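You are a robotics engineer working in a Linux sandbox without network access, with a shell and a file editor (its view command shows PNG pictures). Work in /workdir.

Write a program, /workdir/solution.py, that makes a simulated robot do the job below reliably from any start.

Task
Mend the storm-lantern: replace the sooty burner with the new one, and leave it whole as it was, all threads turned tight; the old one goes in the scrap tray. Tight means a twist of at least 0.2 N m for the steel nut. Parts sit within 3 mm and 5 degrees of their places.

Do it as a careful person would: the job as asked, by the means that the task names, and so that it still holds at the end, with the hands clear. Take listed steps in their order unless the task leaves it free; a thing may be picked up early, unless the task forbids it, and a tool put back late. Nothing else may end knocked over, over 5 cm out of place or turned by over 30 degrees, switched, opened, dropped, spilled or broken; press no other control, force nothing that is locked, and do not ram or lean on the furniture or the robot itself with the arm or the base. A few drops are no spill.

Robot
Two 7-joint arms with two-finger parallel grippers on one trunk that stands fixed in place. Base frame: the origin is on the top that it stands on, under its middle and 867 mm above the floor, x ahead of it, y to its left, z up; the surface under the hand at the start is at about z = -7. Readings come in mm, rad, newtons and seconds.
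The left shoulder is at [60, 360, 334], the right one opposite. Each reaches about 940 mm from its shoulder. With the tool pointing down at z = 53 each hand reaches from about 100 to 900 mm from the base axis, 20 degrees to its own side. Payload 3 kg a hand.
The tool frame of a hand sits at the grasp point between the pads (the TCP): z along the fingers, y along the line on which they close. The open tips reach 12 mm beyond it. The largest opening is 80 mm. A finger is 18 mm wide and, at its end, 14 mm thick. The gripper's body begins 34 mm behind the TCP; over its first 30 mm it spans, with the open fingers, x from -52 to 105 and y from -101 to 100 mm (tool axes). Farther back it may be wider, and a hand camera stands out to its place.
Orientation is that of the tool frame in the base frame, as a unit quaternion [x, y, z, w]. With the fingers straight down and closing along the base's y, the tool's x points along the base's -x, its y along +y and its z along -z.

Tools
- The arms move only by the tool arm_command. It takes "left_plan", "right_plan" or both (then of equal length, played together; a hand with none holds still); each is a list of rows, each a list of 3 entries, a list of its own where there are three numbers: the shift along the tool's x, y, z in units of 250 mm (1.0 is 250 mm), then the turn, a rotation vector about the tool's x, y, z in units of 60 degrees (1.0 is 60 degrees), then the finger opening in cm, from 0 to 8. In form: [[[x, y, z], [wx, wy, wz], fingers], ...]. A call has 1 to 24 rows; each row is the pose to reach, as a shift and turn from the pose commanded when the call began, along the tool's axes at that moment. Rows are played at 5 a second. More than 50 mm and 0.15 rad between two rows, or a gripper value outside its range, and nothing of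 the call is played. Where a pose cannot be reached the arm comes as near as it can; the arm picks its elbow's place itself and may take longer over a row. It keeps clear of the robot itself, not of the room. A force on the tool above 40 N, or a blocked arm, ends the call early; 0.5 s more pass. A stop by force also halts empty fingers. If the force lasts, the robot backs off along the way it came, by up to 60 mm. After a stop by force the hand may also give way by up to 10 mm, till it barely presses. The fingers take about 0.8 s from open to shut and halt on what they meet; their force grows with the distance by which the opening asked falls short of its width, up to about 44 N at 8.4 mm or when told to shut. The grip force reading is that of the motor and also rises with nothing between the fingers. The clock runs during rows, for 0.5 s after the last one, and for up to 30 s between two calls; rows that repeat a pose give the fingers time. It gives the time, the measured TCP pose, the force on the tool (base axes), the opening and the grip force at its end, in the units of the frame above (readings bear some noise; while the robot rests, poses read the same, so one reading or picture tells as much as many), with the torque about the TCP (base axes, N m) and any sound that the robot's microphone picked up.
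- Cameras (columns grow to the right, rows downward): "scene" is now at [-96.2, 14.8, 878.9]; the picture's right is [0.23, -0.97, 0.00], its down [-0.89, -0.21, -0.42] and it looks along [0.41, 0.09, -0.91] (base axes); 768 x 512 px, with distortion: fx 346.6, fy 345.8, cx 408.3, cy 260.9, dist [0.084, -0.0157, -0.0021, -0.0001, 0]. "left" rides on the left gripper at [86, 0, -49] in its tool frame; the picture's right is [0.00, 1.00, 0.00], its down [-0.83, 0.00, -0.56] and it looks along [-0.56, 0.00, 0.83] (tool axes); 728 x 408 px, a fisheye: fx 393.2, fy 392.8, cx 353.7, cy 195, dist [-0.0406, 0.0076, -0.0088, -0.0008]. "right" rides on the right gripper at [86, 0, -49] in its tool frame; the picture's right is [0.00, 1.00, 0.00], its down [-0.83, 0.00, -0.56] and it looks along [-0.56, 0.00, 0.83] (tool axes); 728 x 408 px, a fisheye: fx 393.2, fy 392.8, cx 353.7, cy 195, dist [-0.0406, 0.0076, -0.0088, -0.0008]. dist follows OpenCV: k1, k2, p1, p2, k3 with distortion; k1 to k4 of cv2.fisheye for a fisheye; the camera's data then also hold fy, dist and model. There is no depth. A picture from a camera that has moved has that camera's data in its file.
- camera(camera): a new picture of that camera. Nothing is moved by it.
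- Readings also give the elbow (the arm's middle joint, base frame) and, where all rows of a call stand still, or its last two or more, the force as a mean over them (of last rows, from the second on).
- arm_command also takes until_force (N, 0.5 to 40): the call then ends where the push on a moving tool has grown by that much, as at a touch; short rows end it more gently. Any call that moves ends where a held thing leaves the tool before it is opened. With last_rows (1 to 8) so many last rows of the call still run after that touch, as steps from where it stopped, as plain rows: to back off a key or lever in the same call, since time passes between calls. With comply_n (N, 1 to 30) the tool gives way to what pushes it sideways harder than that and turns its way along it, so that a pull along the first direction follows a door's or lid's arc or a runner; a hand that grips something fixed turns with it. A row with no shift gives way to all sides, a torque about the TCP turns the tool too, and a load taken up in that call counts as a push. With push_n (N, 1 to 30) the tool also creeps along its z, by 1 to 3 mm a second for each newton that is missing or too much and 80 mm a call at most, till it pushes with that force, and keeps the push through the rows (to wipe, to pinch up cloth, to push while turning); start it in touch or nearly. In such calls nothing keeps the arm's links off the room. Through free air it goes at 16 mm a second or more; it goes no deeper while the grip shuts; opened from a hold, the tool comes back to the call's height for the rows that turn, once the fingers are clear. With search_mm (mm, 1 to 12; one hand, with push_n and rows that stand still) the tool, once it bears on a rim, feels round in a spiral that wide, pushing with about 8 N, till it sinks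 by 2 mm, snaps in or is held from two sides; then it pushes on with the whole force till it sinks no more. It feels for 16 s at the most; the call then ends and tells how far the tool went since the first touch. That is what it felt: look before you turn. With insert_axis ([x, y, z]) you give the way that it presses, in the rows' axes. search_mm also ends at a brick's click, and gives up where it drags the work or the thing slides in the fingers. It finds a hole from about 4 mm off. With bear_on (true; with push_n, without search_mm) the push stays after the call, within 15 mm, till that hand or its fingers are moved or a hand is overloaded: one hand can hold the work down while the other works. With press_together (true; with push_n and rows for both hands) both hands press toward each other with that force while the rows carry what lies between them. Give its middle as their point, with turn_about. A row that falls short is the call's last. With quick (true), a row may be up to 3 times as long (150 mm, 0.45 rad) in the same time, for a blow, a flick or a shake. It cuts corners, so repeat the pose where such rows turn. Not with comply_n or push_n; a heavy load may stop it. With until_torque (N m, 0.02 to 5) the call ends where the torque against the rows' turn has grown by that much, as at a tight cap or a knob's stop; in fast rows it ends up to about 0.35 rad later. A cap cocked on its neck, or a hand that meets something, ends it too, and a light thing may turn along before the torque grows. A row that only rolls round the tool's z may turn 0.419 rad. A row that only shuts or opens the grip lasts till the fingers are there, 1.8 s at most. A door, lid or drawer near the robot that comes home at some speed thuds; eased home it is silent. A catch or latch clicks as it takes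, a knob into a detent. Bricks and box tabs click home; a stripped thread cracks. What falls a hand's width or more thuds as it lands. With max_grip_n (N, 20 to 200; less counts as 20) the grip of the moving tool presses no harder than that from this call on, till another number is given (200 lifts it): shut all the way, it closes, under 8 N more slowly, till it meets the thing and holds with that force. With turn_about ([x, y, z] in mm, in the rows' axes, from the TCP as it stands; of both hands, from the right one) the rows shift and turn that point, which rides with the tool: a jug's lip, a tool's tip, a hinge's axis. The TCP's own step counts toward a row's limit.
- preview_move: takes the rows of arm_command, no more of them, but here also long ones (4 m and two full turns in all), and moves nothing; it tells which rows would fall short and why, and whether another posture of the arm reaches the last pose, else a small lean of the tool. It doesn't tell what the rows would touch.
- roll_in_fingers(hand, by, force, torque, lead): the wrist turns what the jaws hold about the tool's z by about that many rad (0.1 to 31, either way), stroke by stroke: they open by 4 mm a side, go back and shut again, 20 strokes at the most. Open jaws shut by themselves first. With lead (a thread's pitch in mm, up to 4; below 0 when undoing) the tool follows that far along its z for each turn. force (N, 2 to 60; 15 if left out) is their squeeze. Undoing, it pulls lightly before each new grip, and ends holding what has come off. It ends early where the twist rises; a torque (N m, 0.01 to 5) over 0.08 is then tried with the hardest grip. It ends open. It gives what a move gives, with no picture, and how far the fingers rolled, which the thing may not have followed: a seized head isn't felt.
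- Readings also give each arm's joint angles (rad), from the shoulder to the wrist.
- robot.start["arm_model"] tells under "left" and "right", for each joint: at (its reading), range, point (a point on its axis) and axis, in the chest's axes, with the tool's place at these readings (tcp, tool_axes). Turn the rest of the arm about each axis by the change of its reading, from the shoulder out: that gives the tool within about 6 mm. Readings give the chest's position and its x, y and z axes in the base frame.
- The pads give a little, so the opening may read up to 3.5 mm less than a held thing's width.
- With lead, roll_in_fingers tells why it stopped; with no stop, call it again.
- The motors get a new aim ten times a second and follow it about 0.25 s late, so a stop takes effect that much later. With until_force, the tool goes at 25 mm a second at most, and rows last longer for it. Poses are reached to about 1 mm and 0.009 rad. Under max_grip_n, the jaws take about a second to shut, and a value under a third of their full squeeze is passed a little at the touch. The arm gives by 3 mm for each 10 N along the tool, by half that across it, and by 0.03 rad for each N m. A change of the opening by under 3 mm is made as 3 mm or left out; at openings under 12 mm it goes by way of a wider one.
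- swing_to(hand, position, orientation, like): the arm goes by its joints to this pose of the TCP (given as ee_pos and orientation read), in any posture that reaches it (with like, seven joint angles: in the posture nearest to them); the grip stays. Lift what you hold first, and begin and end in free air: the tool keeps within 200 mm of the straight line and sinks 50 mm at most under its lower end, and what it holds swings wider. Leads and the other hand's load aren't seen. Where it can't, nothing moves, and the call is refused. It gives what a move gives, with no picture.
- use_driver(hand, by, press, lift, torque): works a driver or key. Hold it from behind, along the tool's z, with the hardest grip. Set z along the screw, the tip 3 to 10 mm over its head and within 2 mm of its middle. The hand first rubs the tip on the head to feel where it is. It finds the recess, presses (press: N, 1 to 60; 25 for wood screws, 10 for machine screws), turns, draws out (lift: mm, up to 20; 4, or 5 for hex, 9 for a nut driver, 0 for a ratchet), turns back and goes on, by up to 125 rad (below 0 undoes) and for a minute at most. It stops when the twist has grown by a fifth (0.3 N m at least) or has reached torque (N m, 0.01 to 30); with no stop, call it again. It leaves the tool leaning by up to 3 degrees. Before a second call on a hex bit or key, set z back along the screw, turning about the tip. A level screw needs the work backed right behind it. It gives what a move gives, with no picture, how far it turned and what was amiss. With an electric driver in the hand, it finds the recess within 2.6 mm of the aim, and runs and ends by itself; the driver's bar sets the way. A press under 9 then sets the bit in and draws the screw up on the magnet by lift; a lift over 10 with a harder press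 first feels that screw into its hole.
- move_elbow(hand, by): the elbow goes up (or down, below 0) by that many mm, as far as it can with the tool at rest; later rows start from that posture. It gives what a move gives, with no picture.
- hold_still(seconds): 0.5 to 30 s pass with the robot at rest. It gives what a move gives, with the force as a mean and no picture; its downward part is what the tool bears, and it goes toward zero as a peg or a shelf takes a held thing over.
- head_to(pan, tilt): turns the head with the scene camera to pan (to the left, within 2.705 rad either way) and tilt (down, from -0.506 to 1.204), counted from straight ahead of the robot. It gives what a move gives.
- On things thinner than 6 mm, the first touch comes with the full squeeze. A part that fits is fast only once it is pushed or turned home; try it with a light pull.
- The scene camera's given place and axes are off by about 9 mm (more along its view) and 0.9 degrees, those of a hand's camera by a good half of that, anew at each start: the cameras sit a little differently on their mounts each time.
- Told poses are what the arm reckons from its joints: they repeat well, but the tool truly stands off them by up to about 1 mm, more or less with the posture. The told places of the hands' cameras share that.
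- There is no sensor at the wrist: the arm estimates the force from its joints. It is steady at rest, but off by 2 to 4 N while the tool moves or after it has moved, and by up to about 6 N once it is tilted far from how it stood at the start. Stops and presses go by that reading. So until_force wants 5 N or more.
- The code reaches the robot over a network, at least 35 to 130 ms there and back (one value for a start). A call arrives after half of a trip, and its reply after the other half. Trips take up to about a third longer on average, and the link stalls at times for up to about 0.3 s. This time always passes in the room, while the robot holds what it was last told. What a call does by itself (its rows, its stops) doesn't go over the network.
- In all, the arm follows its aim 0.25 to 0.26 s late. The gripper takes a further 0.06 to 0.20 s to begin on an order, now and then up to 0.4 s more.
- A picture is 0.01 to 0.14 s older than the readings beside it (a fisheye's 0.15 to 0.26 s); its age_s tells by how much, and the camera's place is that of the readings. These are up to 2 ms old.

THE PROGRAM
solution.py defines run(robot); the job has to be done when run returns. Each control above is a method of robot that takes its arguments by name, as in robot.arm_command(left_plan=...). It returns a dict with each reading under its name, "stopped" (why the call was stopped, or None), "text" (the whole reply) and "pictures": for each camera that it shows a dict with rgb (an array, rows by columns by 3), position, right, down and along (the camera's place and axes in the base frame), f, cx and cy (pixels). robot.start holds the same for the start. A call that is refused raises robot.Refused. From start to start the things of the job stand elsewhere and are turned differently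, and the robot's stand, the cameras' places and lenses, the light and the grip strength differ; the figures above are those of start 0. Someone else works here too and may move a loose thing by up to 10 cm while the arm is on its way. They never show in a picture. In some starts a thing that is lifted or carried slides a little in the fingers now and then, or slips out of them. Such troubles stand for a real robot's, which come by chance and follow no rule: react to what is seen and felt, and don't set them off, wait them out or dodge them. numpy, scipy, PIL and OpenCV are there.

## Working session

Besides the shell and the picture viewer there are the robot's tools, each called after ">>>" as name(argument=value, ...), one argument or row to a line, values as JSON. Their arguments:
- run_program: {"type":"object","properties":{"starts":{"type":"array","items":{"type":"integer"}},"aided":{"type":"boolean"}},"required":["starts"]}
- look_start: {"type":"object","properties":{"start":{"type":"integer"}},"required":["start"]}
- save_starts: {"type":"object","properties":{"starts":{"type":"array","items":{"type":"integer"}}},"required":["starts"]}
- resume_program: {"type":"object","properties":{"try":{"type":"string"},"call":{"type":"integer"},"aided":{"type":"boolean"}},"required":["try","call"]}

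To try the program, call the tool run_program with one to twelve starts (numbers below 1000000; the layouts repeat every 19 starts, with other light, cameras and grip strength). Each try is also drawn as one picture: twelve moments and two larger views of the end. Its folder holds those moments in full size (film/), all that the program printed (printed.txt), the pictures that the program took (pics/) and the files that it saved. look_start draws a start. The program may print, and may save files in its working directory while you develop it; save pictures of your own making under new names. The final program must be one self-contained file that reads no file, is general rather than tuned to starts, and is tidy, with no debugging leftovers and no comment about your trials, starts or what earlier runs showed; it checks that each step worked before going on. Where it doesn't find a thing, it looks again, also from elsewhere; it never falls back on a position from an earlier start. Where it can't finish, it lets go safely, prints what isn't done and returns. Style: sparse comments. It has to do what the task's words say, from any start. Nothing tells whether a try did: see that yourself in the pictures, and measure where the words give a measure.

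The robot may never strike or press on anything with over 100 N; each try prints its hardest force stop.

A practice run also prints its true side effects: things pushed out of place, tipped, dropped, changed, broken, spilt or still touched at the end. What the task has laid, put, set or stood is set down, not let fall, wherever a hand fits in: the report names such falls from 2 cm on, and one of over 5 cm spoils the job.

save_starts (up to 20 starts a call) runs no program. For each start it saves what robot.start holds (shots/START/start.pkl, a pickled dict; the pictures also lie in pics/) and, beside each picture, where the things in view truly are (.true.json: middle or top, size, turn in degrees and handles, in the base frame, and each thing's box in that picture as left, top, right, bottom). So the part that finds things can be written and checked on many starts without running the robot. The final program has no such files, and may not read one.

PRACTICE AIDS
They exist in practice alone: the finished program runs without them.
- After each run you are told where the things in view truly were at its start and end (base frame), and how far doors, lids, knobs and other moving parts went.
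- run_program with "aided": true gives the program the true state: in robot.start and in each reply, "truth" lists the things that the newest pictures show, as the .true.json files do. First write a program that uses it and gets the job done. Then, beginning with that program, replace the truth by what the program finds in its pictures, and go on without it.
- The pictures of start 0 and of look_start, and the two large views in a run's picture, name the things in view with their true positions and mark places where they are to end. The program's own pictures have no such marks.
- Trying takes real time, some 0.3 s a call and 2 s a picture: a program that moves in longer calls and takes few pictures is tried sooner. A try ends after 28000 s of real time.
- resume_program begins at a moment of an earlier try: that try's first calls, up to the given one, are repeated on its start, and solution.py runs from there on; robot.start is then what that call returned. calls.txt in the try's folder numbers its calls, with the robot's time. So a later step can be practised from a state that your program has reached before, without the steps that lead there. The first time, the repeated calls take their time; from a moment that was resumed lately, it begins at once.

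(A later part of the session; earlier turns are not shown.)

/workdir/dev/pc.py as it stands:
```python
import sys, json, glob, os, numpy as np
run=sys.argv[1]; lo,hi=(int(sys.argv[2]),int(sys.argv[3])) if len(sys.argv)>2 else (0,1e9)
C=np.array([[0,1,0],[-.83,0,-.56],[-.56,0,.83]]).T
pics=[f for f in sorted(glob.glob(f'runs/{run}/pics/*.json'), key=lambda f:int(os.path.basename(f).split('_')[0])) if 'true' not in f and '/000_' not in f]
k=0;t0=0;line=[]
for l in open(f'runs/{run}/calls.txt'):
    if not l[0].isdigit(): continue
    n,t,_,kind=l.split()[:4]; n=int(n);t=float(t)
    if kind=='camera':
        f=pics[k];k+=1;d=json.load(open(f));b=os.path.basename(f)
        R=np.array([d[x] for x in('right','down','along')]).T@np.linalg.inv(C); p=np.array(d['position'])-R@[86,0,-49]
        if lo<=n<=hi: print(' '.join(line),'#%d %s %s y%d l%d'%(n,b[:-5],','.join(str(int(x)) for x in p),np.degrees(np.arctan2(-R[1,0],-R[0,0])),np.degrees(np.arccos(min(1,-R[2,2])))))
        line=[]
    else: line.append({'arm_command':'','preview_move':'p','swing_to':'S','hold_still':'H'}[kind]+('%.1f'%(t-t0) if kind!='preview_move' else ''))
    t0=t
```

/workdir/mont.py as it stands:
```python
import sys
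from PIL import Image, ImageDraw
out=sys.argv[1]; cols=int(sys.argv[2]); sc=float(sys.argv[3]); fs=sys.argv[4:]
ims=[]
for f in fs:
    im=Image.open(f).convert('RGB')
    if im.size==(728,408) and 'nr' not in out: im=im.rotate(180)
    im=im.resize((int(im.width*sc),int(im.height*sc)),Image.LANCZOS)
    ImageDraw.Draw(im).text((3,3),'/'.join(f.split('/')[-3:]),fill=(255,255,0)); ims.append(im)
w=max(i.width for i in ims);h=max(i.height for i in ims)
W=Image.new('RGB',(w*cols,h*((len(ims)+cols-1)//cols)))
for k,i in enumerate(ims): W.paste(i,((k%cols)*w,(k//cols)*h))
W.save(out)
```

```bash
cd /workdir; python dev/pc.py 052_start160 | sed -n 14,32p | cut -c1-230; cat runs/052_start160/printed.txt
```

```text
5.5 p #58 070_left 275,38,250 y-41 l2
2.4 p 1.0 S1.2 p 1.2 #65 078_left 275,37,251 y18 l2
22.9 S1.1 5.8 2.6 S1.6 p 1.8 #73 088_right 204,261,170 y139 l20
3.0 6.1 2.6 S1.4 5.5 1.2 p 0.9 S1.5 p 1.7 #85 103_left 330,-129,155 y-100 l2
14.8 4.0 p 1.0 S1.2 p 2.1 #93 112_left 197,295,44 y11 l49
1.1 0.9 1.8 1.6 1.5 4.9 5.4 0.8 p 1.0 S1.3 S1.5 p 2.1 #108 130_left 240,-79,90 y-150 l49
1.8 2.7 2.6 1.4 1.4 #114 136_left 216,-93,44 y-150 l49
6.3 #116 139_left 218,-86,48 y-162 l39
1.1 1.9 1.6 1.6 4.1 4.8 p 2.0 #125 149_left 380,360,82 y-90 l40
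1.7 2.8 2.4 1.4 1.4 #131 155_left 379,337,39 y-90 l39
3.4 4.7 p 1.0 S1.1 p 1.2 #139 164_left 277,93,218 y115 l2
1.4 1.0 2.0 1.3 3.4 1.2 1.1 3.8 #148 174_left 276,93,219 y116 l2
1.4 1.0 1.7 1.4 3.4 1.1 1.2 3.8 #157 184_left 276,93,220 y115 l2
1.5 1.0 0.9 1.8 1.9 3.3 1.2 1.2 3.8 #167 195_left 276,93,220 y115 l2
1.6 2.0 1.6 3.3 1.2 1.2 3.8 #175 204_left 276,93,222 y116 l2
1.5 0.9 1.0 1.8 2.1 3.3 1.2 1.2 3.8 #185 215_left 276,93,221 y115 l2
1.6 0.9 1.0 1.8 1.9 3.3 1.2 1.2 3.8 #195 226_left 276,92,223 y116 l2
1.5 1.0 0.9 1.8 1.9 3.4 1.3 1.2 3.8 p 1.0 S1.2 S1.3 1.1 #210 242_left 276,94,224 y116 l2
1.5 0.9 1.0 1.8 1.9 3.3 1.8 #218 250_left 276,94,206 y51 l2
Trying again: stopped in row 9 (right hand): the force on the tool passed its limit at 60 N (the readings are from after the stop); the commanded pose is now the measured one
Trying again: the hood is not where it was
A nut took a twist of 0.56 N m
A nut took a twist of 0.48 N m
The lantern is mended
```

```bash
cd /workdir; md5sum solution.py; cat build.sh; python dev/pc.py 053_start167 | cut -c1-200; cat runs/053_start167/printed.txt | cut -c1-200
```

```text
d2d6074e1340c65fb17c8321946c8357  solution.py
#!/bin/sh
cd /workdir; cat src/a_geom.py src/b_vision.py src/c_arm.py src/d_job.py "$@" > solution.py; python -m py_compile solution.py
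3.1 3.0 4.9 S1.4 2.6 S1.5 p #8 010_left 343,160,390 y0 l29
2.5 p #11 014_left 344,479,390 y0 l29
2.6 S1.9 2.4 S1.3 S1.6 p #18 022_right 344,-479,389 y0 l29
2.4 p #21 026_right 344,-159,390 y0 l29
15.9 S1.4 S1.8 p #26 032_right 227,148,316 y120 l2
4.4 p 1.0 #30 037_right 198,139,243 y116 l24
2.6 p #33 040_right 232,153,252 y56 l2
2.4 p #36 044_right 232,153,252 y-3 l2
5.5 p #39 048_right 231,152,252 y176 l2
2.5 p 1.0 S1.4 p 1.2 #46 056_right 232,152,252 y-123 l2
9.9 3.0 S2.6 5.0 p #52 065_left 225,113,244 y-95 l24
2.7 p 1.0 S1.5 p 1.2 #59 073_left 292,73,252 y-155 l2
2.4 p #62 076_left 292,73,251 y144 l2
5.5 p #65 080_left 292,73,252 y-35 l2
2.4 p 1.0 S1.2 p 1.2 #72 088_left 291,73,252 y23 l2
26.4 S1.3 6.4 3.2 p 2.6 #79 097_right 329,345,156 y19 l20
5.4 1.0 1.4 #83 102_right 325,348,158 y19 l20
2.0 3.2 p #87 106_right 394,-89,389 y25 l29
2.5 p #90 110_right 394,-409,390 y25 l29
2.9 S1.5 2.0 S1.6 S1.8 p #97 118_left 393,549,390 y25 l29
2.4 p #100 121_left 393,229,390 y25 l29
8.0 S2.6 6.3 3.4 p 1.8 #107 130_right 325,347,158 y20 l20
2.7 4.2 p #111 134_right 394,-230,390 y-24 l29
2.4 S1.5 S1.3 p #116 140_right 394,-549,389 y-24 l29
2.8 S3.4 2.8 S1.3 S1.5 p #123 148_left 393,410,390 y-24 l29
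2.4 p #126 151_left 393,90,390 y-24 l29
Stopped: the new burner was not found
Not done: find the lantern, the tray and the new burner; plan where to set things aside; get the new burner ready; undo a nut and set it aside; undo a nut and set it aside; take the hood off; take the
```

View /workdir/runs/053_start160/film.png

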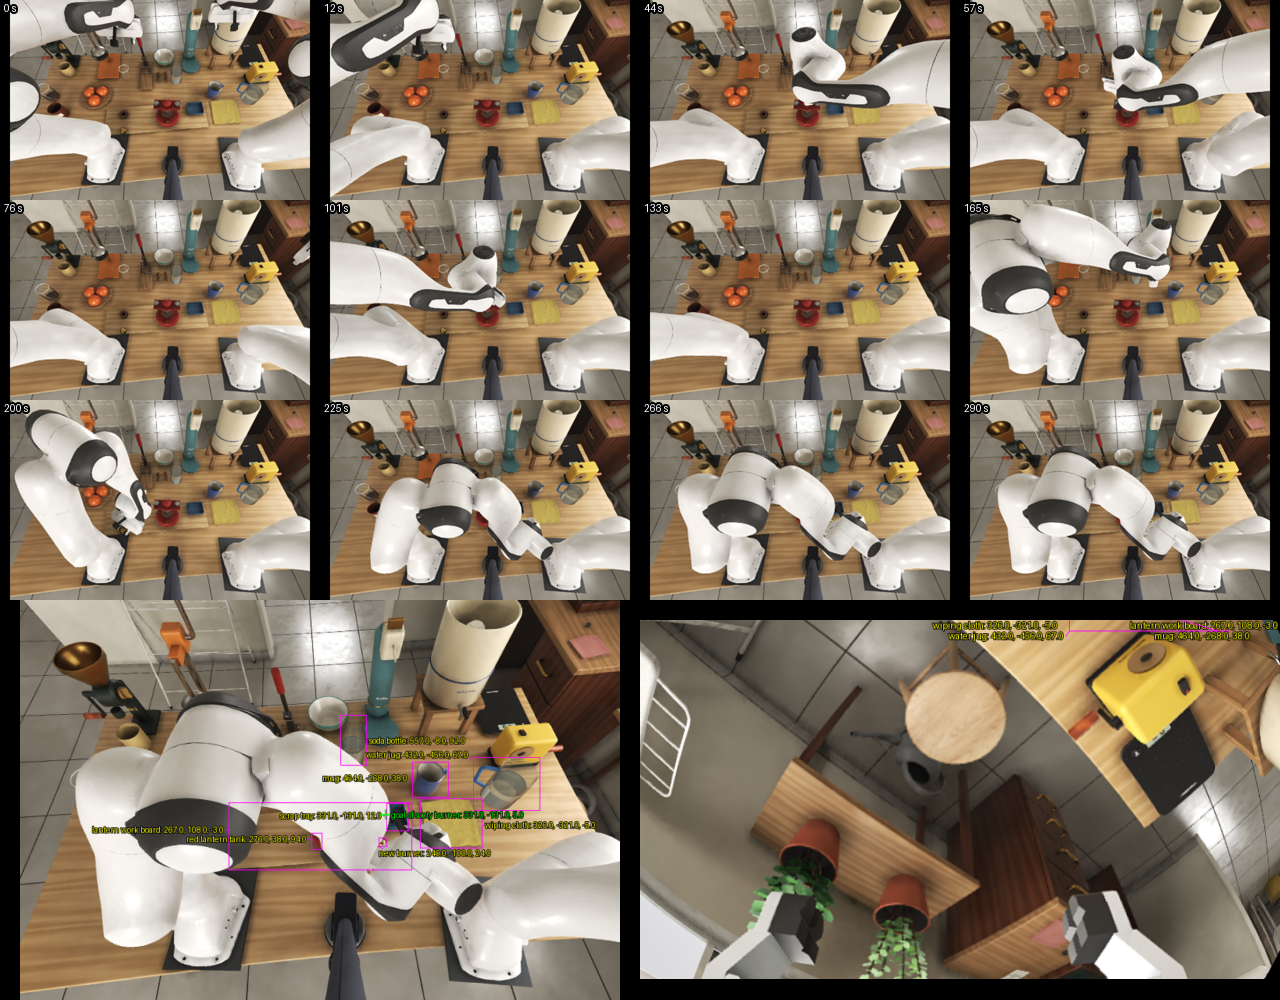

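```bash
cd /workdir; cat dev/mont.py; ls runs/053_start167/pics/*.png | xargs -n1 basename | tr '\n' ' '; ls dev
```

```text
import sys,glob,os
from PIL import Image, ImageDraw
run=sys.argv[1]; lo,hi=(int(sys.argv[2]),int(sys.argv[3])) if len(sys.argv)>3 else (0,10**6)
fs=sorted((f for f in glob.glob(f'runs/{run}/pics/*.png') if lo<=int(os.path.basename(f).split('_')[0])<=hi), key=lambda f:int(os.path.basename(f).split('_')[0]))[:24]
W=Image.new('RGB',(4*480,((len(fs)+3)//4)*270))
for i,f in enumerate(fs):
    im=Image.open(f).convert('RGB').resize((480,270))
    ImageDraw.Draw(im).text((5,5),os.path.basename(f),fill='yellow')
    W.paste(im,(i%4*480,i//4*270))
W.save('dev/mont.png')
000_left.png 000_right.png 000_scene.png 010_left.png 014_left.png 022_right.png 026_right.png 032_right.png 037_right.png 040_right.png 044_right.png 048_right.png 056_right.png 065_left.png 073_left.png 076_left.png 080_left.png 088_left.png 097_right.png 102_right.png 106_right.png 110_right.png 118_left.png 121_left.png 130_right.png 134_right.png 140_right.png 148_left.png 151_left.png bench_0.pkl
bench_1.pkl
bench_10.pkl
bench_11.pkl
bench_12.pkl
bench_13.pkl
bench_14.pkl
bench_15.pkl
bench_16.pkl
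bench_17.pkl
bench_18.pkl
bench_2.pkl
bench_3.pkl
bench_4.pkl
bench_5.pkl
bench_6.pkl
bench_7.pkl
bench_8.pkl
bench_9.pkl
col.py
col2.py
ctx.sh
dbg.py
dims.pkl
dims.py
e1.py
e2.py
e3.py
e4.py
e5.py
e6.py
e7.py
e8.py
ed.py
exp_b.py
exp_t.py
expo.py
fault.py
fitdims.py
hook.py
j.png
jolt.py
last.png
last.py
lib0.py
lib1.py
m102.png
m134.png
mk.sh
mock.py
mont.png
mont.py
pc.py
plan1.py
plan2.py
pp.py
rebench.py
reopen.py
reopen2.py
rp.py
sc.sh
scatter.py
sh.py
sm.sh
smoke.py
solution_028.py
solution_030.py
solution_039.py
solution_043.py
solution_047.py
solution_051.py
solution_052.py
solution_053.py
src_016
src_019
src_020
src_023
src_024
src_026
src_027
src_028
src_047
src_052
steps.py
t1.py
t10.py
t11.py
t12.py
t13.py
t2.py
t20.py
t21.py
t22.py
t23.py
t24.py
t25.py
t26.py
t27.py
t28.py
t29.py
t3.py
t30.py
t31.py
t32.py
t33.py
t34.py
t35.py
t4.py
t40.py
t41.py
t5.py
t50.py
t51.py
t52.py
t6.py
t7.py
t8.py
t9.py
tq.py
tq2.py
tray.png
trayv.py
vis0.py
```

```bash
cd /workdir; cat src/b_vision.py
```

```text
# ---------------------------------------------------------------- vision

# Weights of the relative step in red, green and blue from outside to inside, and of any step.
CUES = {'red': (1, -1, 0, 0), 'brass': (0, 1, -1, .15), 'blue': (-1, 0, 1, 0), 'rim': (-3, 0, 4, 0),
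        'white': (.2, .3, .5, 0), 'hollow': (0, -1, 0, 0), 'soot': (-2, 2, -1, 0),
        **dict.fromkeys(('dark', 'brown'), (-.33, -.33, -.33, 0)),
        **dict.fromkeys(('steel', 'face', 'post', 'hole'), (0, 0, 0, 1))}
# Mean and spread of log red/green, log green/blue and log brightness, counted from the table's wood.
TINTS = {'red': ((.62, -.27, -.6), (.25, .2, 1)), 'brass': ((.08, .42, -.3), (.12, .22, 1)),
         'blue': ((-.46, -.53, -.5), (.2, .2, 1)), 'steel': ((-.2, -.32, 0), (.09, .12, .6)),
         'glass': ((-.14, -.18, 0), (.06, .1, .4)), 'soot': ((-.13, -.23, -1.15), (.15, .2, .5)),
         'brown': ((.085, -.085, -.7), (.05, .08, .3))}
HUE = (1, -.3, .09)  # this mix of the three cancels the wood's grain
CELL = 4
GRID = np.stack(np.meshgrid(np.arange(60., 600, CELL), np.arange(-720., 720, CELL), indexing='ij'), -1)
ON_ROBOT = (GRID[..., 0] < 162) & (np.abs(np.abs(GRID[..., 1]) - 360) < 105)
COARSE, FINE = (12, 9, 7, 5, 4, 3, 2, 1.5, 1.2, 1.2), (4, 3, 2, 1.5, 1.2, 1.2)


class View:
    """A picture from a hand's camera."""

    def __init__(self, picture, tool, camera, opening):
        self.lens, self.tool, self.camera = picture, tool, camera
        self.rgb = cv2.GaussianBlur(picture['rgb'].astype(np.float32), (0, 0), 0.6)
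        self.hand = [Body(FINGER, tool @ np.diag([1, s, 1, 1]) @ frame((0, opening / 2, 0))) for s in (1, -1)]

    @property
    def pose(self):
        return self.tool @ self.camera.pose

    def project(self, points):
        p, lens = carry(inv(self.pose), points), self.lens
        r = np.hypot(p[..., 0], p[..., 1]) + 1e-9
        t = np.minimum(np.arctan2(r, p[..., 2]), 1.3)
        scale = t * np.polyval([*lens['dist'][3::-1], 1], t * t) / r
        return p[..., :2] * scale[..., None] * (lens['f'], lens['fy']) + (lens['cx'], lens['cy'])

    def sees(self, uv):
        return ((uv > 3) & (uv < np.array(self.rgb.shape[1::-1]) - 4)).all(-1)

    def tones(self, hidden=()):
        """Colours in the terms of TINTS; NaN where the hand or a hidden body is."""
        log = np.log(cv2.GaussianBlur(self.rgb, (0, 0), 1) + 8)
        tones = np.dstack([log[..., 0] - log[..., 1], log[..., 1] - log[..., 2], log.mean(2)])
        woody = (np.abs(tones[..., :2] - (.24, .36)) < (.15, .22)).all(2)
        if woody.any():
            tones -= np.median(tones[woody], axis=0)
        mask = np.zeros(tones.shape[:2], np.uint8)
        for body in [*self.hand, *hidden]:
            for solid in body.solids:
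                uv = self.project(carry(body.world, solid.points))
                if self.sees(uv).any():
                    cv2.fillConvexPoly(mask, cv2.convexHull(uv.astype(np.int32)), 1)
        tones[morph(mask, cv2.MORPH_DILATE, 7)] = np.nan
        return tones

    def flatten(self, image, z):
        """The image laid on GRID at that height; NaN outside the picture."""
        uv = self.project(np.dstack([GRID, np.full(GRID.shape[:2], z)]))
        return np.where(self.sees(uv), sample(image, uv), np.nan)


def disc(radius):
    return cv2.getStructuringElement(cv2.MORPH_ELLIPSE, (2 * radius + 1,) * 2)


def morph(mask, how, radius):
    return cv2.morphologyEx(mask.astype(np.uint8), how, disc(radius)) > 0


def cells(points):
    """The columns and rows of GRID that lie under the points."""
    return (points[..., 1::-1] - GRID[0, 0, ::-1]) / CELL


def footprints(things):
    mask = np.zeros(GRID.shape[:2], np.uint8)
    for thing in things:
        cv2.fillConvexPoly(mask, cv2.convexHull(cells(thing.points).round().astype(np.int32)), 1)
    return mask > 0


def sample(image, uv):
    return cv2.remap(np.asarray(image, np.float32), uv.astype(np.float32), None, cv2.INTER_LINEAR,
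                     borderMode=cv2.BORDER_REPLICATE)


def outline(view, body, scene):
    """Visible points on the body's silhouettes, with their pixels, outward normals and paints."""
    world, eye = body.world, view.pose[:3, 3]
    own_eye = carry(inv(world), eye)
    pieces = [(np.zeros((0, 3)), np.zeros((0, 3)), np.zeros(0, str))]
    for solid in body.solids:
        ahead, rays = unit(solid.middle - own_eye), solid.points - own_eye
        edge_on = solid.faces is None and solid.paint in ('face', 'dark') and abs(ahead[2]) < .2
        if solid.paint is None or edge_on or (rays @ ahead).min() < 5:
            continue
        across = unit(np.cross(ahead, (.3, .5, .8)))
        flat = np.c_[rays @ across, rays @ np.cross(ahead, across)] / (rays @ ahead)[:, None] * view.lens['f']
        rim = cv2.convexHull(flat.astype(np.float32), returnPoints=False).ravel()
        rim = np.r_[rim, rim[0]]
        arc = np.r_[0, np.cumsum(norm(np.diff(flat[rim], axis=0), axis=1))]
        count = int(np.clip(arc[-1] / 4, 10, 120))
        at = np.interp((np.arange(count) + .5) / count * arc[-1], arc, np.arange(len(arc)))
        a, b = solid.points[rim[at.astype(int)]], solid.points[rim[at.astype(int) + 1]]
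        pieces.append((a + (b - a) * (at % 1)[:, None], unit(b - a), np.full(count, solid.paint)))
    own, along, paint = (np.concatenate(x) for x in zip(*pieces))
    points = carry(world, own)
    uv = view.project(points)
    shown = view.sees(uv) & ((paint != 'bore') | (np.abs(along[:, 2]) > .9))
    for other in [*scene, *view.hand] if shown.any() else ():
        back = inv(other.world)
        theirs, their_eye = carry(back, points), carry(back, eye)
        for solid in other.solids:
            hidden, backed = solid.cut(theirs, their_eye)
            shown &= ~hidden & ~(backed & (paint == str(solid.paint)))
    tangent = unit(view.project(carry(world, own + 0.1 * along)) - uv)
    normal = tangent[:, ::-1] * (1, -1) * np.linalg.det(world)
    return points[shown], uv[shown], normal[shown], paint[shown]


def nearest_edges(view, uv, normal, paint, slack):
    """For each outline pixel: how far along its normal a fitting edge lies, and a weight from 0 to 1."""
    if not len(uv):
        return np.zeros((2, 0))
    steps = np.arange(-2.5 * slack - 4, 2.5 * slack + 4.01, 0.5)
    line = uv[:, None] + normal[:, None] * steps[:, None]
    tangent = normal[:, None, ::-1] * (-1, 1)
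    profile = sum(sample(view.rgb, line + k * tangent) for k in (-1.2, 0, 1.2)) / 3
    behind = gaussian_filter1d(profile, 10, axis=1) + 12
    change = -6 * gaussian_filter1d(profile, 1.2, axis=1, order=1) / behind
    cue = np.array([CUES.get(p, (0, 0, 0, 0)) for p in paint])
    edge = (change * cue[:, None, :3]).sum(2) + cue[:, 3:] * np.sqrt((change ** 2).mean(2))
    if 'soot' in paint:  # in front of the blue tray
        edge = np.maximum(edge, change @ (1, 0, -1.5))
    if 'glass' in paint:  # glass only draws the colour behind it a little toward grey
        edge += 3 * (change * unit((82, 82, 77) / behind - 1)).sum(2) * ~cue.any(1)[:, None]
        edge /= 1 + (maximum_filter1d(norm(change * behind, axis=2), 9) / 65) ** 6
    edge = np.maximum(edge, 0)
    before, here, after, steps = edge[:, :-2], edge[:, 1:-1], edge[:, 2:], steps[1:-1]
    peak = (here >= before) & (here > after)
    weight = peak * here ** 2 / (here ** 2 + .15 ** 2) * np.exp(-.5 * (steps / slack) ** 2)
    offset = steps + .25 * np.clip((after - before) / np.maximum(2 * here - before - after, 1e-9), -1, 1)
    best = np.arange(len(uv)), weight.argmax(1)
    return offset[best], weight[best]


def fit(views, free, scene, slacks=FINE):
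    """Move the free bodies, each within its spread (3 shifts, 3 turns), till outlines and edges agree."""
    spread = np.concatenate(list(free.values())).astype(float)
    moved = np.zeros(len(spread))
    for slack in slacks:
        stiffness, pull = np.diag(spread ** -2), -moved / spread ** 2
        for view in views:
            for body in [*scene, *view.hand]:
                movers = [(6 * k, b) for k, b in enumerate(free) if b in (body, body.base, view.camera)]
                if not movers:
                    continue
                points, uv, normal, paint = outline(view, body, scene)
                offset, weight = nearest_edges(view, uv, normal, paint, slack)
                slope = ((view.project(points[:, None] + .1 * np.eye(3)) - uv[:, None]) * normal[:, None]).sum(2) / .1
                jacobian = np.zeros((len(points), len(spread)))
                for k, mover in movers:
                    if mover is view.camera:
                        axes, pivot = -view.tool[:3, :3], view.pose[:3, 3]
                    else:
                        axes, pivot = world_of(mover.base)[:3, :3], mover.centre
                    jacobian[:, k:k + 6] = np.c_[slope @ axes, np.radians(np.cross(points - pivot, slope) @ axes)]
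                weighted = jacobian.T * weight / max(slack, 3) ** 2
                stiffness += weighted @ jacobian
                pull += weighted @ offset
        step = np.linalg.solve(stiffness, pull)
        moved += step
        for body, own_step in zip(free, step.reshape(-1, 6)):
            body.nudge(own_step)


def seat_camera(views):
    """Shift a camera on its mount to where the outlines of the fingers fit its pictures best."""
    view, shifts = views[0], np.array(list(product(np.arange(-21, 22, 1.5), repeat=3)))
    points, _, normal, paint = map(np.concatenate, zip(*(outline(view, finger, []) for finger in view.hand)))
    uv, score = view.project(points - (shifts @ view.tool[:3, :3].T)[:, None]), -(norm(shifts, axis=1) / 80) ** 2
    for view in views:
        blue = cv2.GaussianBlur(np.log(view.rgb[..., 2] + 12), (0, 0), 2)
        step = sample(blue, uv - 4 * normal) - sample(blue, uv + 4 * normal)
        score += np.tanh(3 * step * np.where(paint == 'white', 1, -1)).mean(1) / len(views)
    view.camera.nudge(np.r_[shifts[score.argmax()], 0, 0, 0])


def match(views, thing, scene, slack=1.5):
    """The share of the outline of a thing, and of what it carries, that the pictures confirm."""
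    bodies = [thing] + [body for body in scene if body.base is thing]
    weights = np.concatenate([nearest_edges(view, *outline(view, body, scene)[1:], slack)[1]
                              for view in views for body in bodies])
    return weights.sum() / (len(weights) + 5)


def in_sight(views, thing, scene):
    """How many points of the thing's outline nothing hides."""
    return sum(len(outline(view, thing, scene)[0]) for view in views)


def track(views, thing, spread, scene):
    """Fit one thing, anew from poses close by while its outline is in doubt; give its match."""
    rng, start, best = np.random.default_rng(0), thing.pose, (-1, None)
    for k in range(14 if thing.paint == 'glass' else 6):
        thing.pose = start if k < 2 else best[1]
        thing.nudge((k > 1) * .6 * np.minimum(spread, 4) * rng.normal(size=6))
        fit(views, {thing: spread}, scene, COARSE if k == 1 else FINE)
        score = match(views, thing, scene)
        if score > best[0] + .02:
            best = score, thing.pose
        if k and best[0] > .45 and thing.paint != 'glass':
            break
    score, thing.pose = best
    return score


def top_view(views, images, z):
    layers = np.array([view.flatten(image, z) for view, image in zip(views, images)])
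    return np.nansum(layers, axis=0) / (np.isfinite(layers).sum(0) + .2)


def contrast(layer, points, rim=3):
    """At each cell: the layer's mean in the footprint of the points, less its mean on a rim round it."""
    corners = np.round(points[:, 1::-1] / CELL).astype(np.int32)
    half = int(np.abs(corners).max()) + rim
    inside = cv2.fillConvexPoly(np.zeros((2 * half + 1,) * 2), cv2.convexHull(corners + half), 1)
    outside = cv2.dilate(inside, disc(rim)) - inside
    return cv2.filter2D(layer, -1, inside / inside.sum() - outside / outside.sum(), borderType=cv2.BORDER_CONSTANT)


def likeness(tones, paint):
    if paint == 'glass':
        return np.clip(tones @ (-5, -5, -1.5), -1, 1.5) * (np.abs(tones) < (.3, .4, .8)).all(2)
    mean, spread = TINTS[paint]
    return np.exp(-.5 * (((tones - mean) / spread) ** 2).sum(2))


def masked(points, eye, bodies):
    """Which of the points the bodies hide from the eye."""
    return np.any([solid.cut(carry(inv(body.world), points), carry(inv(body.world), eye))[0]
                   for body in bodies for solid in body.solids], axis=0)


def hue_match(view, tones, thing, others):
    """How well the better half of the thing's bulk shows its colour."""
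    points = carry(thing.world, .7 * thing.solids[0].cloud + .3 * thing.solids[0].middle)
    uv = view.project(points)
    like = np.nan_to_num(likeness(sample(tones, uv[None]), thing.paint)[0])
    like *= view.sees(uv) & ~masked(points, view.pose[:3, 3], others)
    return np.sort(like)[len(like) // 2:].mean()


def sightings(views, tones, thing, scene, bench):
    """Places where the thing's colour stands out, best first, each as the poses it may have there."""
    images, poses = [likeness(image, thing.paint) for image in tones], thing.rests()
    shape = np.concatenate([carry(frame() if body is thing else body.pose, solid.points) for body in scene
                            for solid in body.solids if thing in (body, body.base) and solid.paint == thing.paint])
    scores, layers = np.zeros((len(poses), *GRID.shape[:2])), {}
    ground = bench.level(GRID, scene[1:] if isinstance(thing, Part) else ())
    for score, pose in zip(scores, poses):
        points = carry(pose, shape)
        storeys = [points[chosen] for chosen in (points[:, 2] < 100, points[:, 2] >= 100) if chosen.any()]
        for storey in storeys:
            z = round(storey[:, 2].mean(), -1)
            if z not in layers:
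                layers[z] = top_view(views, images, ground + z)
            score += contrast(layers[z], storey) / len(storeys)
    scores *= bench.likely ** 2
    least = max(0.1, 0.4 * scores.max())
    for _ in range(5):
        i, j = np.unravel_index(scores.argmax(), scores.shape)[1:]
        here = scores[:, i, j]
        if here.max() < least:
            return
        place = frame((*GRID[i, j], ground[i, j]))
        yield [place @ pose for pose, score in zip(poses, here) if score > (.5 if thing.round else .9) * here.max()]
        scores[:, norm(GRID - GRID[i, j], axis=2) < 1.5 * thing.radius + 15] = 0


def askew(views, thing, scene):
    """Try a part in poses in which it leans on something; these score less than level ones."""
    poses, centred = [thing.pose], frame(-thing.solids[0].middle)
    if thing.round and thing.paint != 'glass':
        poses += [frame(thing.bulk, UP * yaw) @ frame(turn=(0, tilt, 0)) @ centred
                  for tilt in (30, 70, 110, 150) for yaw in range(0, 360, 45)]
    for thing.pose in poses:
        fit(views, {thing: (5, 5, 2, 20, 20, 20)}, scene, COARSE)
        yield match(views, thing, scene) - .12


def find(views, thing, others, bench, dismissed=()):
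    """Set the thing where the pictures show it best, and tell how well they do."""
    scene, last, loose = [thing, *others], thing.pose, isinstance(thing, Part)
    taken = [*dismissed, *(other.bulk for other in others if loose and other.round)]
    tones = [view.tones() for view in views]

    def rate(pose):
        thing.pose = pose
        return match(views, thing, scene, 4)

    def refine(pose):
        thing.pose = pose
        fit(views, {thing: thing.spread(15, 4)}, scene, COARSE)
        score = match(views, thing, scene)
        if score > .2:
            score = track(views, thing, thing.spread(4, 1), scene)
        return weigh(score)

    def weigh(score):
        vacant = all(norm(thing.bulk - place) > 22 for place in taken)
        far = last is not None and norm((last - thing.pose)[:2, 3]) > 200
        likely = sample(bench.likely, cells(thing.bulk)[None, None]).item()
        if loose and thing.paint != 'glass':
            score *= min(max(hue_match(*pair, thing, others) for pair in zip(views, tones)) / .7, 1)
        return vacant * score * min(likely, .7 if far else 1) * (1.1 if loose and thing.seated else 1), thing.pose

    seeds = [] if last is None else [last, thing.goal] if loose else [last]
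    for poses in sightings(views, tones, thing, scene, bench):
        seeds += sorted(poses, key=rate)[-3:] + poses[:thing.round]
    score, thing.pose = max([(0, last), *map(refine, seeds)], key=FIRST)
    if loose and .2 < score < .6 and len(views) < 3:
        place = frame((*thing.bulk[:2], thing.points[:, 2].min()))
        score, thing.pose = max((score, thing.pose), *(refine(place @ pose) for pose in thing.rests()), key=FIRST)
        score, thing.pose = max((score, thing.pose), *map(weigh, askew(views, thing, scene)), key=FIRST)
    if last is not None and not thing.round and last[:3, 0] @ thing.pose[:3, 0] < 0:
        thing.pose = thing.pose @ frame(turn=UP * 180)
    return score


class Bench:
    """The table: where the work board lies, what is bare wood, and where other things may stand."""

    def __init__(self):
        self.board, self.top, self.table, self.clutter = frame(), 0., 0., np.zeros((0, 3))
        self.bare, self.likely = ~ON_ROBOT, 1. * ~ON_ROBOT

    def chart(self, views, scene, lantern):
        self.top = lantern.world[2, 3]
        self.table = self.top + BOARD[0, 2]
        tones = [view.tones(scene) for view in views]
        odd = [morph(morph((np.abs(t @ HUE) > .06) | (np.abs(t[..., 1]) > .2) | (t[..., 2] < -.9), cv2.MORPH_OPEN, 1),
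                     cv2.MORPH_CLOSE, 8) + 0 * t[..., 0] for t in tones]
        self.fit_board(views, [np.where(o[..., None] == 0, t, np.nan) for t, o in zip(tones, odd)], scene)

        def wood_behind(z):
            return np.any([view.flatten(image, z) < .5 for view, image in zip(views, odd)], axis=0)

        redness = top_view(views, [np.clip(t @ (1, -.4, 0), -.06, .06) for t in tones], self.table)
        other_wood = cv2.medianBlur(redness.astype(np.float32), 5) > .031
        known = morph(ON_ROBOT | footprints(scene), cv2.MORPH_DILATE, 5)
        taken = morph((other_wood | ~wood_behind(self.table)) & ~known, cv2.MORPH_OPEN, 2)
        taken[-3:] = taken[:, :4] = taken[:, -4:] = True
        self.bare = ~taken & ~ON_ROBOT
        beyond, heights = self.overhang(GRID), self.table + np.arange(10, 400, 30)
        self.likely = np.where(self.bare & (beyond < 150), 1, .7) * (~ON_ROBOT & (beyond < 180 + 120 * self.bare))
        layers = [taken, taken, taken & (beyond > 0)]
        for z in heights[3:]:
            above = morph(layers[-1], cv2.MORPH_DILATE, 3) & morph(taken, cv2.MORPH_DILATE, 6)
            layers.append(above & ~wood_behind(z) & (z < 115 + (beyond / 13) ** 2))  # only low things adjoin the board
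        solid = np.array(layers)[:, ::4, ::4]
        solid[heights < 220] |= ((np.abs(beyond - 162) < 12) & (GRID[..., 0] > 300))[::4, ::4]  # glass shows no colour
        k, i, j = np.nonzero(solid & ~binary_erosion(solid, border_value=1))
        self.clutter = np.c_[GRID[4 * i, 4 * j], heights[k]]

    def fit_board(self, views, tones, scene):
        """The board is yellower than the table and has a thin shadow round it."""
        yellow = top_view(views, [-np.clip(t @ HUE, -.035, .025) for t in tones], self.top)
        light = top_view(views, [t[..., 2] - cv2.GaussianBlur(t[..., 2], (25, 25), 8) for t in tones], self.top)
        turns, scores = [frame(turn=UP * yaw) for yaw in range(-40, 41)], []
        for turn in turns:
            score = contrast(yellow, carry(turn, BOARD), 8) + .3 * contrast(light, carry(turn, BOARD), 1)
            for thing in (thing for thing in scene if not isinstance(thing, Part)):
                score[(np.abs((thing.centre[:2] - GRID) @ turn[:2, :2]) > BOARD[-1, :2] - 30).any(2)] *= .6
            scores.append(score)
        k, i, j = np.unravel_index(np.argmax(scores), np.shape(scores))
        self.board = frame((*GRID[i, j], self.top)) @ turns[k]

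    def overhang(self, xy):
        return (np.abs((xy - self.board[:2, 3]) @ self.board[:2, :2]) - BOARD[-1, :2]).max(-1)

    def level(self, xy, things=()):
        """The height of the wood, or of one of the things where a part can come to lie on it."""
        z = np.where(self.overhang(xy) < 0, self.top, self.table)
        for pose, deck in ((thing.world, solid) for thing in things if not thing.round for solid in thing.solids[:2]):
            off = (xy - carry(pose, deck.middle)[:2]) @ pose[:2, :2] / np.ptp(deck.points, axis=0)[:2]
            z = np.where(norm(off, 4, axis=-1) < .5, np.maximum(z, carry(pose, deck.points)[:, 2].max()), z)
        return z

    def room(self, things):
        """For each cell, the distance to anything but bare wood."""
        return CELL * cv2.distanceTransform((self.bare & ~footprints(things)).astype(np.uint8), cv2.DIST_L2, 5)
```

View /workdir/runs/053_start167/pics/097_right.png

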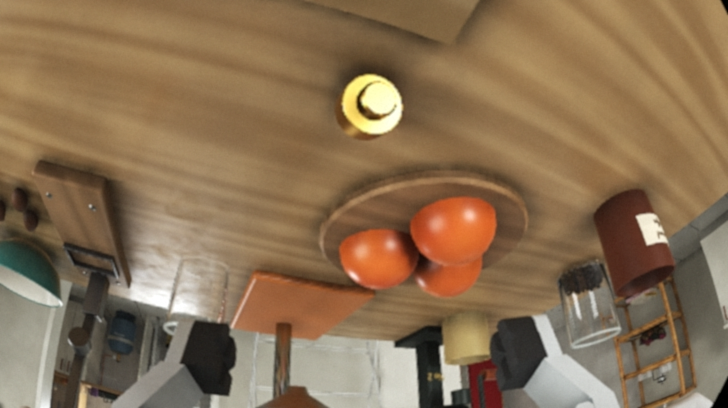

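```bash
cd /workdir; cat src/a_geom.py
```

```text
"""Mend the storm-lantern: open it, swap the sooty burner for the new one, close it tight.

Lengths are in mm, angles in degrees, poses are 4 x 4 matrices.
"""
from contextlib import suppress
from functools import partial
from itertools import groupby, product
from operator import itemgetter

import cv2
import numpy as np
from numpy.linalg import inv, norm
from scipy.ndimage import binary_erosion, gaussian_filter1d, maximum_filter1d
from scipy.spatial import ConvexHull
from scipy.spatial.distance import cdist
from scipy.spatial.transform import Rotation

UP = np.array([0., 0., 1.])
FIRST = itemgetter(0)
STEEP = -.55  # the fingers point down by at least this much


class Setback(Exception):
    """A step went wrong in a way that another try may put right."""


class Failure(Exception):
    """The job cannot be finished."""


# ---------------------------------------------------------------- geometry

def frame(place=(0, 0, 0), turn=(0, 0, 0)):
    pose = np.eye(4)
    pose[:3, :3] = cv2.Rodrigues(np.radians(np.array(turn, float)))[0]
    pose[:3, 3] = place
    return pose


def carry(pose, points):
    return np.asarray(points, float) @ pose[:3, :3].T + pose[:3, 3]


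def raised(pose, height):
    return frame(UP * height) @ pose


def backed(pose, distance):
    return pose @ frame(-UP * distance)


def turned(pose, angle):
    """The pose turned about the vertical through its own origin."""
    return frame(pose[:3, 3], UP * angle) @ frame(-pose[:3, 3]) @ pose


def hand_pose(place, yaw=0, pitch=0):
    """Fingers down; a positive pitch lifts the camera's side of the hand."""
    return frame(place, UP * yaw) @ frame(turn=(0, 180 + pitch, 0))


def unit(v):
    return v / (norm(v, axis=-1, keepdims=True) + 1e-12)


def bearing(v):
    return np.degrees(np.arctan2(v[1], v[0]))


def wrap(angle, span=360):
    return (angle + span / 2) % span - span / 2


def swing(a, b):
    """The shortest turn that takes direction a to direction b."""
    axis = np.cross(a, b)
    return unit(axis) * bearing((a @ b, norm(axis)))


def rotvec(pose):
    return Rotation.from_matrix(pose[:3, :3]).as_rotvec(degrees=True)


def apart(a, b):
    """Distance and angle between two poses."""
    return norm(a[:3, 3] - b[:3, 3]), norm(rotvec(inv(a) @ b))


# ---------------------------------------------------------------- shapes

class Solid:
    """A convex piece; its paint names the kind of edge that it shows in a picture."""

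    def __init__(self, paint, points, corners=None):
        self.paint, self.points = paint, np.array(points, float)
        corners = self.points if corners is None else corners
        self.middle = self.points.mean(0)
        self.size = norm(self.points - self.middle, axis=1).max()
        opaque = paint not in ('glass', 'bore') and np.ptp(corners, axis=0).min() > 0.01
        self.faces = np.unique(ConvexHull(corners).equations.round(4), axis=0) if opaque else None
        rng = np.random.default_rng(0)
        a, b = rng.choice(corners, (2, int(3 * self.size)))
        self.cloud = np.r_[corners, a + (b - a) * rng.random((len(a), 1))]

    def cut(self, points, eye):
        """Which of the points it hides from the eye, and which it stands behind."""
        hit, front = np.zeros((2, len(points)), bool)
        if self.faces is None:
            return hit, front
        rays = unit(eye - points)
        off = self.middle - points
        near = (off ** 2).sum(1) - (off * rays).sum(1) ** 2 < self.size ** 2
        if near.any():
            slope = rays[near] @ self.faces[:, :3].T
            t = -(points[near] @ self.faces[:, :3].T + self.faces[:, 3]) / (slope + 1e-12)
            leave = np.where(slope > 0, t, 1e9).min(1)
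            hit[near] = np.where(slope < 0, t, -1e9).max(1) < leave - 0.05
            front[near] = leave > 0.4
        return hit & front, hit & ~front


def lathe(paint, *profile, x=0.):
    a = np.radians(np.arange(0, 360, 5))
    rings = np.array([np.c_[x + r * np.cos(a), r * np.sin(a), z + 0 * a] for r, z in profile])
    return Solid(paint, rings.reshape(-1, 3), rings[:, ::3].reshape(-1, 3))


def box(paint, xs, ys, zs):
    return Solid(paint, [(x, y, z) for x in xs for y in ys for z in zs])


def prism(paint, xs, *section):
    return Solid(paint, [(x, y, z) for x in xs for y, z in section])


def burner(paint, wick):
    return [lathe(paint, (16.5, 10), (16.5, 26.65)), lathe(paint, (8.3, 0), (8.3, 10)),
            lathe(paint, (16.9, 26.65), (14.8, 30), (10.9, 35.5), (5.6, 39)), lathe(wick, (4, 39), (4, 46))]


POSTS = (55, -55)
THREAD = 6  # turns of 1 mm that a nut makes on its post
TANK = [lathe('red', (68.8, 0), (70.9, 8), (71.8, 18), (71.3, 28), (63.5, 39.2)), lathe(None, (32, 39.2), (32, 49)),
        lathe('brass', (34.3, 57.8)), lathe('hollow', (31, 57.8)), lathe('dark', (10.5, 49.05)),
        *[lathe('post', (3, 39.2), (3, 184.5), (2, 185.5), x=x) for x in POSTS],
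        *[lathe('steel', (7.5, 154.3), (7.5, 159.3), x=x) for x in POSTS]]
HOOD = [box('red', (-69, 69), (-26.7, 26.7), (8.1, 14)), lathe('red', (32.8, 0), (32.8, 14)),
        lathe('red', (17, 14), (17, 34)), lathe('red', (22.1, 35.9), (16, 38.9), (8, 43)),
        *[lathe('hole', (4.15, 14.05), x=x) for x in POSTS]]
NUT = [lathe('steel', (13.5, 4), (13.5, 15)), lathe('steel', (8, 0), (8, 4)),
       *[lathe('face', (13.5, z)) for z in (3.98, 15.02)],
       *[lathe('dark', (3.1, z)) for z in (-.05, 15.05)] * 3]  # the bore counts thrice: it tells the two sides apart
CHIMNEY = [lathe('glass', (27.9, 0), (27.9, 110)), lathe('bore', (25.1, 0), (25.1, 110)), lathe('rim', (27.9, 110))]
TRAY = [box('blue', (-48, 48), (-38, 38), (1, 4)),
        *[box('blue', (46.5 * s, 49.2 * s), (-39.2, 39.2), (0, 21.5)) for s in (1, -1)],
        *[box('blue', (-49.2, 49.2), (36.5 * s, 39.2 * s), (0, 21.5)) for s in (1, -1)]]
STAND = [lathe('brown', (26, 0), (26, 14)), lathe('dark', (9.5, 14.05))]
BOARD = box(None, (-88, 88), (-310, 310), (-9, 0)).points
FINGER = [box('white', (8.75,), (9.41, 14.49), (-5, 10.08)), box('dark', (-8.75, 8.75), (0.07, 9.41), (-5, 9.93)),
          prism('white', (9.5,), (14.77, -5), (28.08, -25), (18.18, -25), (9.41, -5)),
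          box(None, (-8, 8), (9, 13), (-5, 10)), prism(None, (-9, 9), (0, -6), (14, -6), (0, -25), (26, -25))]


class Body:
    """Solids at a pose in the frame of what carries them; without a base, in the room."""

    def __init__(self, solids, pose, base=None, height=0.):
        self.solids, self.pose, self.base, self.height = solids, pose, base, height

    @property
    def world(self):
        return world_of(self.base) @ self.pose

    @property
    def centre(self):
        return carry(self.world, UP * self.height)

    def attach(self, base):
        self.pose, self.base = inv(world_of(base)) @ self.world, base

    def nudge(self, step):
        pivot = carry(self.pose, UP * self.height)
        self.pose = frame(pivot + step[:3], step[3:]) @ frame(-pivot) @ self.pose


def world_of(base):
    return np.eye(4) if base is None else base.world


class Thing(Body):
    """A thing of the job; a round one can rest at any of the given tilts."""

    def __init__(self, name, solids, height=0., tilts=None):
        super().__init__(solids, None, None, height)
        self.name, self.round, self.tilts, self.lost = name, bool(tilts), tilts or (0,), True
        self.paint, self.cloud = solids[0].paint, np.concatenate([solid.cloud for solid in solids])
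        self.radius, self.top = norm(self.cloud[:, :2], axis=1).max(), self.cloud[:, 2].max()
        self.dropped, self.unseen, self.fumbles = False, False, 0

    @property
    def points(self):
        return carry(self.world, self.cloud)

    @property
    def bulk(self):
        return carry(self.world, self.solids[0].middle)

    @property
    def tilt(self):
        return np.degrees(np.arccos(self.world[2, 2].clip(-1, 1)))

    def resting(self, tilt, yaw):
        """Its pose on a level top, with its bulk over the origin."""
        pose = frame(turn=UP * yaw) @ frame(turn=(0, tilt, 0))
        pose[:3, 3] = -np.r_[carry(pose, self.solids[0].middle)[:2], carry(pose, self.cloud)[:, 2].min()]
        return pose

    def rests(self):
        return [self.resting(tilt, yaw) for tilt in self.tilts
                for yaw in (range(0, 180, 15) if not self.round else range(0, 360, 30) if tilt % 180 else (0,))]

    def upend(self):
        self.pose = self.pose @ frame(2 * self.solids[0].middle, (180, 0, 0))

    def topple(self):
        """Let it fall into the nearest of its resting tilts."""
        floor, lean = self.points[:, 2].min(), swing(UP, self.pose[:3, 2])
        self.nudge(np.r_[0, 0, 0, unit(lean) * min(self.tilts, key=lambda tilt: abs(tilt - norm(lean))) - lean])
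        self.pose = raised(self.pose, floor - self.points[:, 2].min())

    def spread(self, shift, rise):
        """How far a fit may move it while it rests."""
        lying = 25 < self.tilt < 155
        return shift, shift, rise, .01 + 2 * lying, .01 + 2 * lying, 2 * shift if lying or not self.round else .01


class Part(Thing):
    """A part of the lantern. It is gripped at `height` from straight above, else at `waist`;
    it comes to rest at `seat` on its `home` and is free of it `depth` higher."""
    leans = (0,)  # how far off a resting tilt it may be let go

    def __init__(self, name, solids, home, seat, depth, height, waist, width, gap, squeeze=30, tilts=None):
        super().__init__(name, solids, height, tilts)
        self.home, self.seat, self.depth, self.waist = home, frame(seat), depth, waist
        self.width, self.gap, self.squeeze = width, gap, squeeze

    @property
    def goal(self):
        return self.home.world @ self.seat

    @property
    def seated(self):
        off = (self.world - self.goal)[:3, 3]
        return norm(off[:2]) < 4 and -9 < off[2] < 4.5 and self.tilt < 6

    def holds(self, pose, step):
        """The ways of holding it at that pose, each with the poses that the hand may have."""
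        floor = carry(pose, self.cloud)[:, 2].min()
        if not self.round:
            sides = [(0,), (180,)]
        elif abs(pose[2, 2]) > .95:
            sides = [range(0, 360, step)]
        else:
            sides = [bearing(pose[2]) + np.add.outer((0, 180), range(-(24 // step) * step, 25, 2 * step)).ravel()]
        for (side, spins), bend in product(enumerate(sides), range(-180, 180, 10)):
            hands = [pose @ hand_pose(UP * (self.waist if bend else self.height), spin, bend) for spin in spins]
            yield bend, side, [raised(hand, max(floor + 2 - carry(hand, CORNERS[:8])[:, 2].min(), 0))
                               for hand in hands if hand[2, 2] < STEEP]

    def set_downs(self, grasp):
        """The tilts at which it can be left from that grasp, the most upright first, with the hand's pose by it."""
        grasp = frame(turn=UP * (90 - bearing(grasp[:, 1])) * self.round) @ grasp
        for tilt in dict.fromkeys(s * tilt for tilt in ((90,) if self.lost else self.tilts) for s in (1, -1)):
            for lean in self.leans:
                hand = self.resting(tilt + lean, 0) @ grasp
                if hand[2, 2] < STEEP and carry(hand, CORNERS)[:, 2].min() > 1.2:
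                    yield tilt, inv(self.resting(tilt, 0)) @ hand
                    break

    def least_tilt(self, grasp):
        return next((abs(tilt) for tilt, _ in self.set_downs(grasp)), np.inf)


class Nut(Part):
    """A nut; its seat is the start of the thread, and `turns` tells how far down that it is."""
    leans = 0, 10, -10, 17, -17

    def __init__(self, home, x):
        super().__init__('nut', NUT, home, (x, 0, 165.5 + THREAD), 14, 15.5, 15.5, 26, 36, tilts=(0, 90, 180))
        self.turns = THREAD

    @property
    def sunk(self):
        return np.clip((self.seat - self.pose)[2, 3], 0, THREAD)

    def wind(self, turns):
        self.turns += turns
        self.pose = raised(self.seat, -np.clip(self.turns, 0, THREAD))
```

```bash
cd /workdir; cat dev/rp.py; echo ------; cat dev/t52.py; echo -----; cat dev/sh.py; echo ----; cat dev/smoke.py | head -60
```

```text
import pickle, glob, sys, time
exec(''.join(open('src/'+f).read() for f in ('a_geom.py','b_vision.py','c_arm.py','d_job.py')))
from PIL import Image, ImageDraw
np.set_printoptions(precision=1, suppress=True, linewidth=200)
class Run:
    def __init__(s, name):
        s.log=pickle.load(open(f'runs/{name}/log.pkl','rb')); s.pics=[l for l in s.log if l['kind']=='pic']
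        fs=sorted([f for f in glob.glob(f'runs/{name}/pics/*.png') if '/000_' not in f],key=lambda f:int(f.split('/')[-1].split('_')[0]))
        for l,f in zip(s.pics,fs): l['file']=f
        if len(fs)!=len(s.pics): print('pics',len(fs),len(s.pics))
        class R: start=pickle.load(open('shots/1/start.pkl','rb'))
        s.job=Repair(R); s.by={l['n']:l for l in s.pics}
        for l in s.log:
            if l['kind']=='bench': vars(s.job.bench).update(l)
    def state(s, st):
        j=s.job
        for t,(n,p,b,lost) in zip(j.things,st):
            t.pose,t.lost=p,lost; t.base={None:None,'lantern':j.lantern,'left':j.arms[0],'right':j.arms[1]}[b]
    def view(s, l, when='before', final_cam=False):
        l=s.by[l] if isinstance(l,int) else l
        a=s.job.arms[l['side']=='right']; a.world=l['tool']; a.camera.pose=[p for p in s.pics if p['side']==l['side']][-1]['camera'] if final_cam else l['camera']
        s.state(l.get(when,l['before'])); s.arm=a
        for b in s.job.arms: b.load=next((t for t in s.job.things if t.base is b),None)
        rgb=cv2.imdecode(l['png'],1) if 'png' in l else np.array(Image.open(l['file']).convert('RGB'))
        v=View(dict(l['lens'],rgb=rgb),l['tool'],a.camera,l['opening']); v.l=l; return v
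    def draw(s, v, things=None, rot=True):
        im=v.lens['rgb'].copy()
        for t in things if things is not None else s.job.scene:
            _,uv,nm,pt=outline(v,t,s.job.scene); _,w=nearest_edges(v,uv,nm,pt,1.5)
            for p,x in zip(uv,w): cv2.circle(im,tuple(np.round(p).astype(int)),1,(int(255*(1-x)),int(255*x),0),-1)
        return Image.fromarray(im).rotate(180*rot)
def sheet(ims,cols,sc=1,out='v/a.png'):
    ims=[i.resize((int(i.width*sc),int(i.height*sc)),Image.LANCZOS) for i in ims]; w=max(i.width for i in ims); h=max(i.height for i in ims)
    W=Image.new('RGB',(w*cols,h*((len(ims)+cols-1)//cols)))
    for k,i in enumerate(ims): W.paste(i,((k%cols)*w,(k//cols)*h))
    W.save(out)
def bench_pic(r):
    V=[r.view(l,final_cam=True) for l in r.pics[:4]]; j=r.job
    r.state(next(l for l in r.pics if 'after' in l)['after']); B=j.bench=Bench(); B.chart(V,j.scene,j.lantern); r.B=B
    im=np.nan_to_num(np.dstack([top_view(V,[v.rgb[...,c] for v in V],B.table) for c in range(3)])); im2=im*.6; im2[...,1]+=(B.bare&(np.abs(B.overhang(GRID))>3))*90
    for p in B.clutter[::-1]:
        i,k=((p[:2]-GRID[0,0])/CELL).astype(int); im2[i:i+2,k:k+2]=(p[2]*.65,0,200)
    return Image.fromarray(np.hstack([im[::-1,::-1],im2[::-1,::-1]]).clip(0,255).astype(np.uint8))
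------
import sys
argv=sys.argv; __name__='x'
exec(open('dev/mock.py').read())
n=7; M=Mock(n); out=[]
j=Repair(M)
for arm in j.arms:
  for shift in (0,1,-1):
    r=[]
    for y in (-250,-200,-150,-100,-50,160,480):
        p=hand_pose((344 + 50 * abs(shift), y * arm.sign + 70 * shift, 390), 25 * shift, 30)
        r.append('%d:%.0f/%.0f'%(y,arm.strain(p),norm(arm.posture(p)[0])))
    print(arm.side,shift,r)
-----
exec(open('dev/rp.py').read())
r=Run(sys.argv[1]); ims=[]
crop='c' in sys.argv
for n in [int(a) for a in sys.argv[2:] if a.isdigit()]:
    n=min(r.by,key=lambda k:abs(k-n)); v=r.view(n,'after'); a,b=Image.fromarray(v.lens['rgb']).rotate(180),r.draw(v)
    if crop: a,b=[x.crop((254,40,494,220)).resize((720,540),Image.LANCZOS) for x in (a,b)]
    ims+=[a,b]
sheet(ims,2,1)
----
# real vision on logged pictures + mock arm, with the hook: get_bearings, then the dropped-sooty recovery of 020_start66
import sys,pickle,glob,json,time,os
from PIL import Image
src=open('solution.py').read().replace("open('log.txt', 'w')","open('/tmp/log.txt', 'w')"); exec(src)
m=open('dev/mock.py').read(); exec(m[m.index('class Mock'):m.index('def fit(')])
name='020_start66'; L=pickle.load(open(f'runs/{name}/log.pkl','rb')); P=[l for l in L if l['kind']=='pic']
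fs=sorted([f for f in glob.glob(f'runs/{name}/pics/*.png') if '/000_' not in f],key=lambda f:int(f.split('/')[-1].split('_')[0]))
for l,f in zip(P,fs): l['file']=f
span=[0,100]
def snap(arm):
    l=min((l for l in P if l['side']==arm.side and span[0]<l['n']<span[1]),key=lambda l:sum(apart(l['tool'],arm.world)))
    STATE['truth']=l['truth']; v=View(dict(l['lens'],rgb=np.array(Image.open(l['file']).convert('RGB'))),l['tool'],arm.camera,l['opening']); on_snap(arm,v); return v
Arm.snap=snap
j=Repair(Spy(Mock(9)))
for _,s in list(j.steps())[:2]: j.attempt(s)
span=[350,400]
for t,(n,p,b,lost) in zip(j.things,next(l for l in P if l['n']==351)['before']): t.pose,t.lost,t.base=p,lost,None
j.attempt(j.scrap)
```

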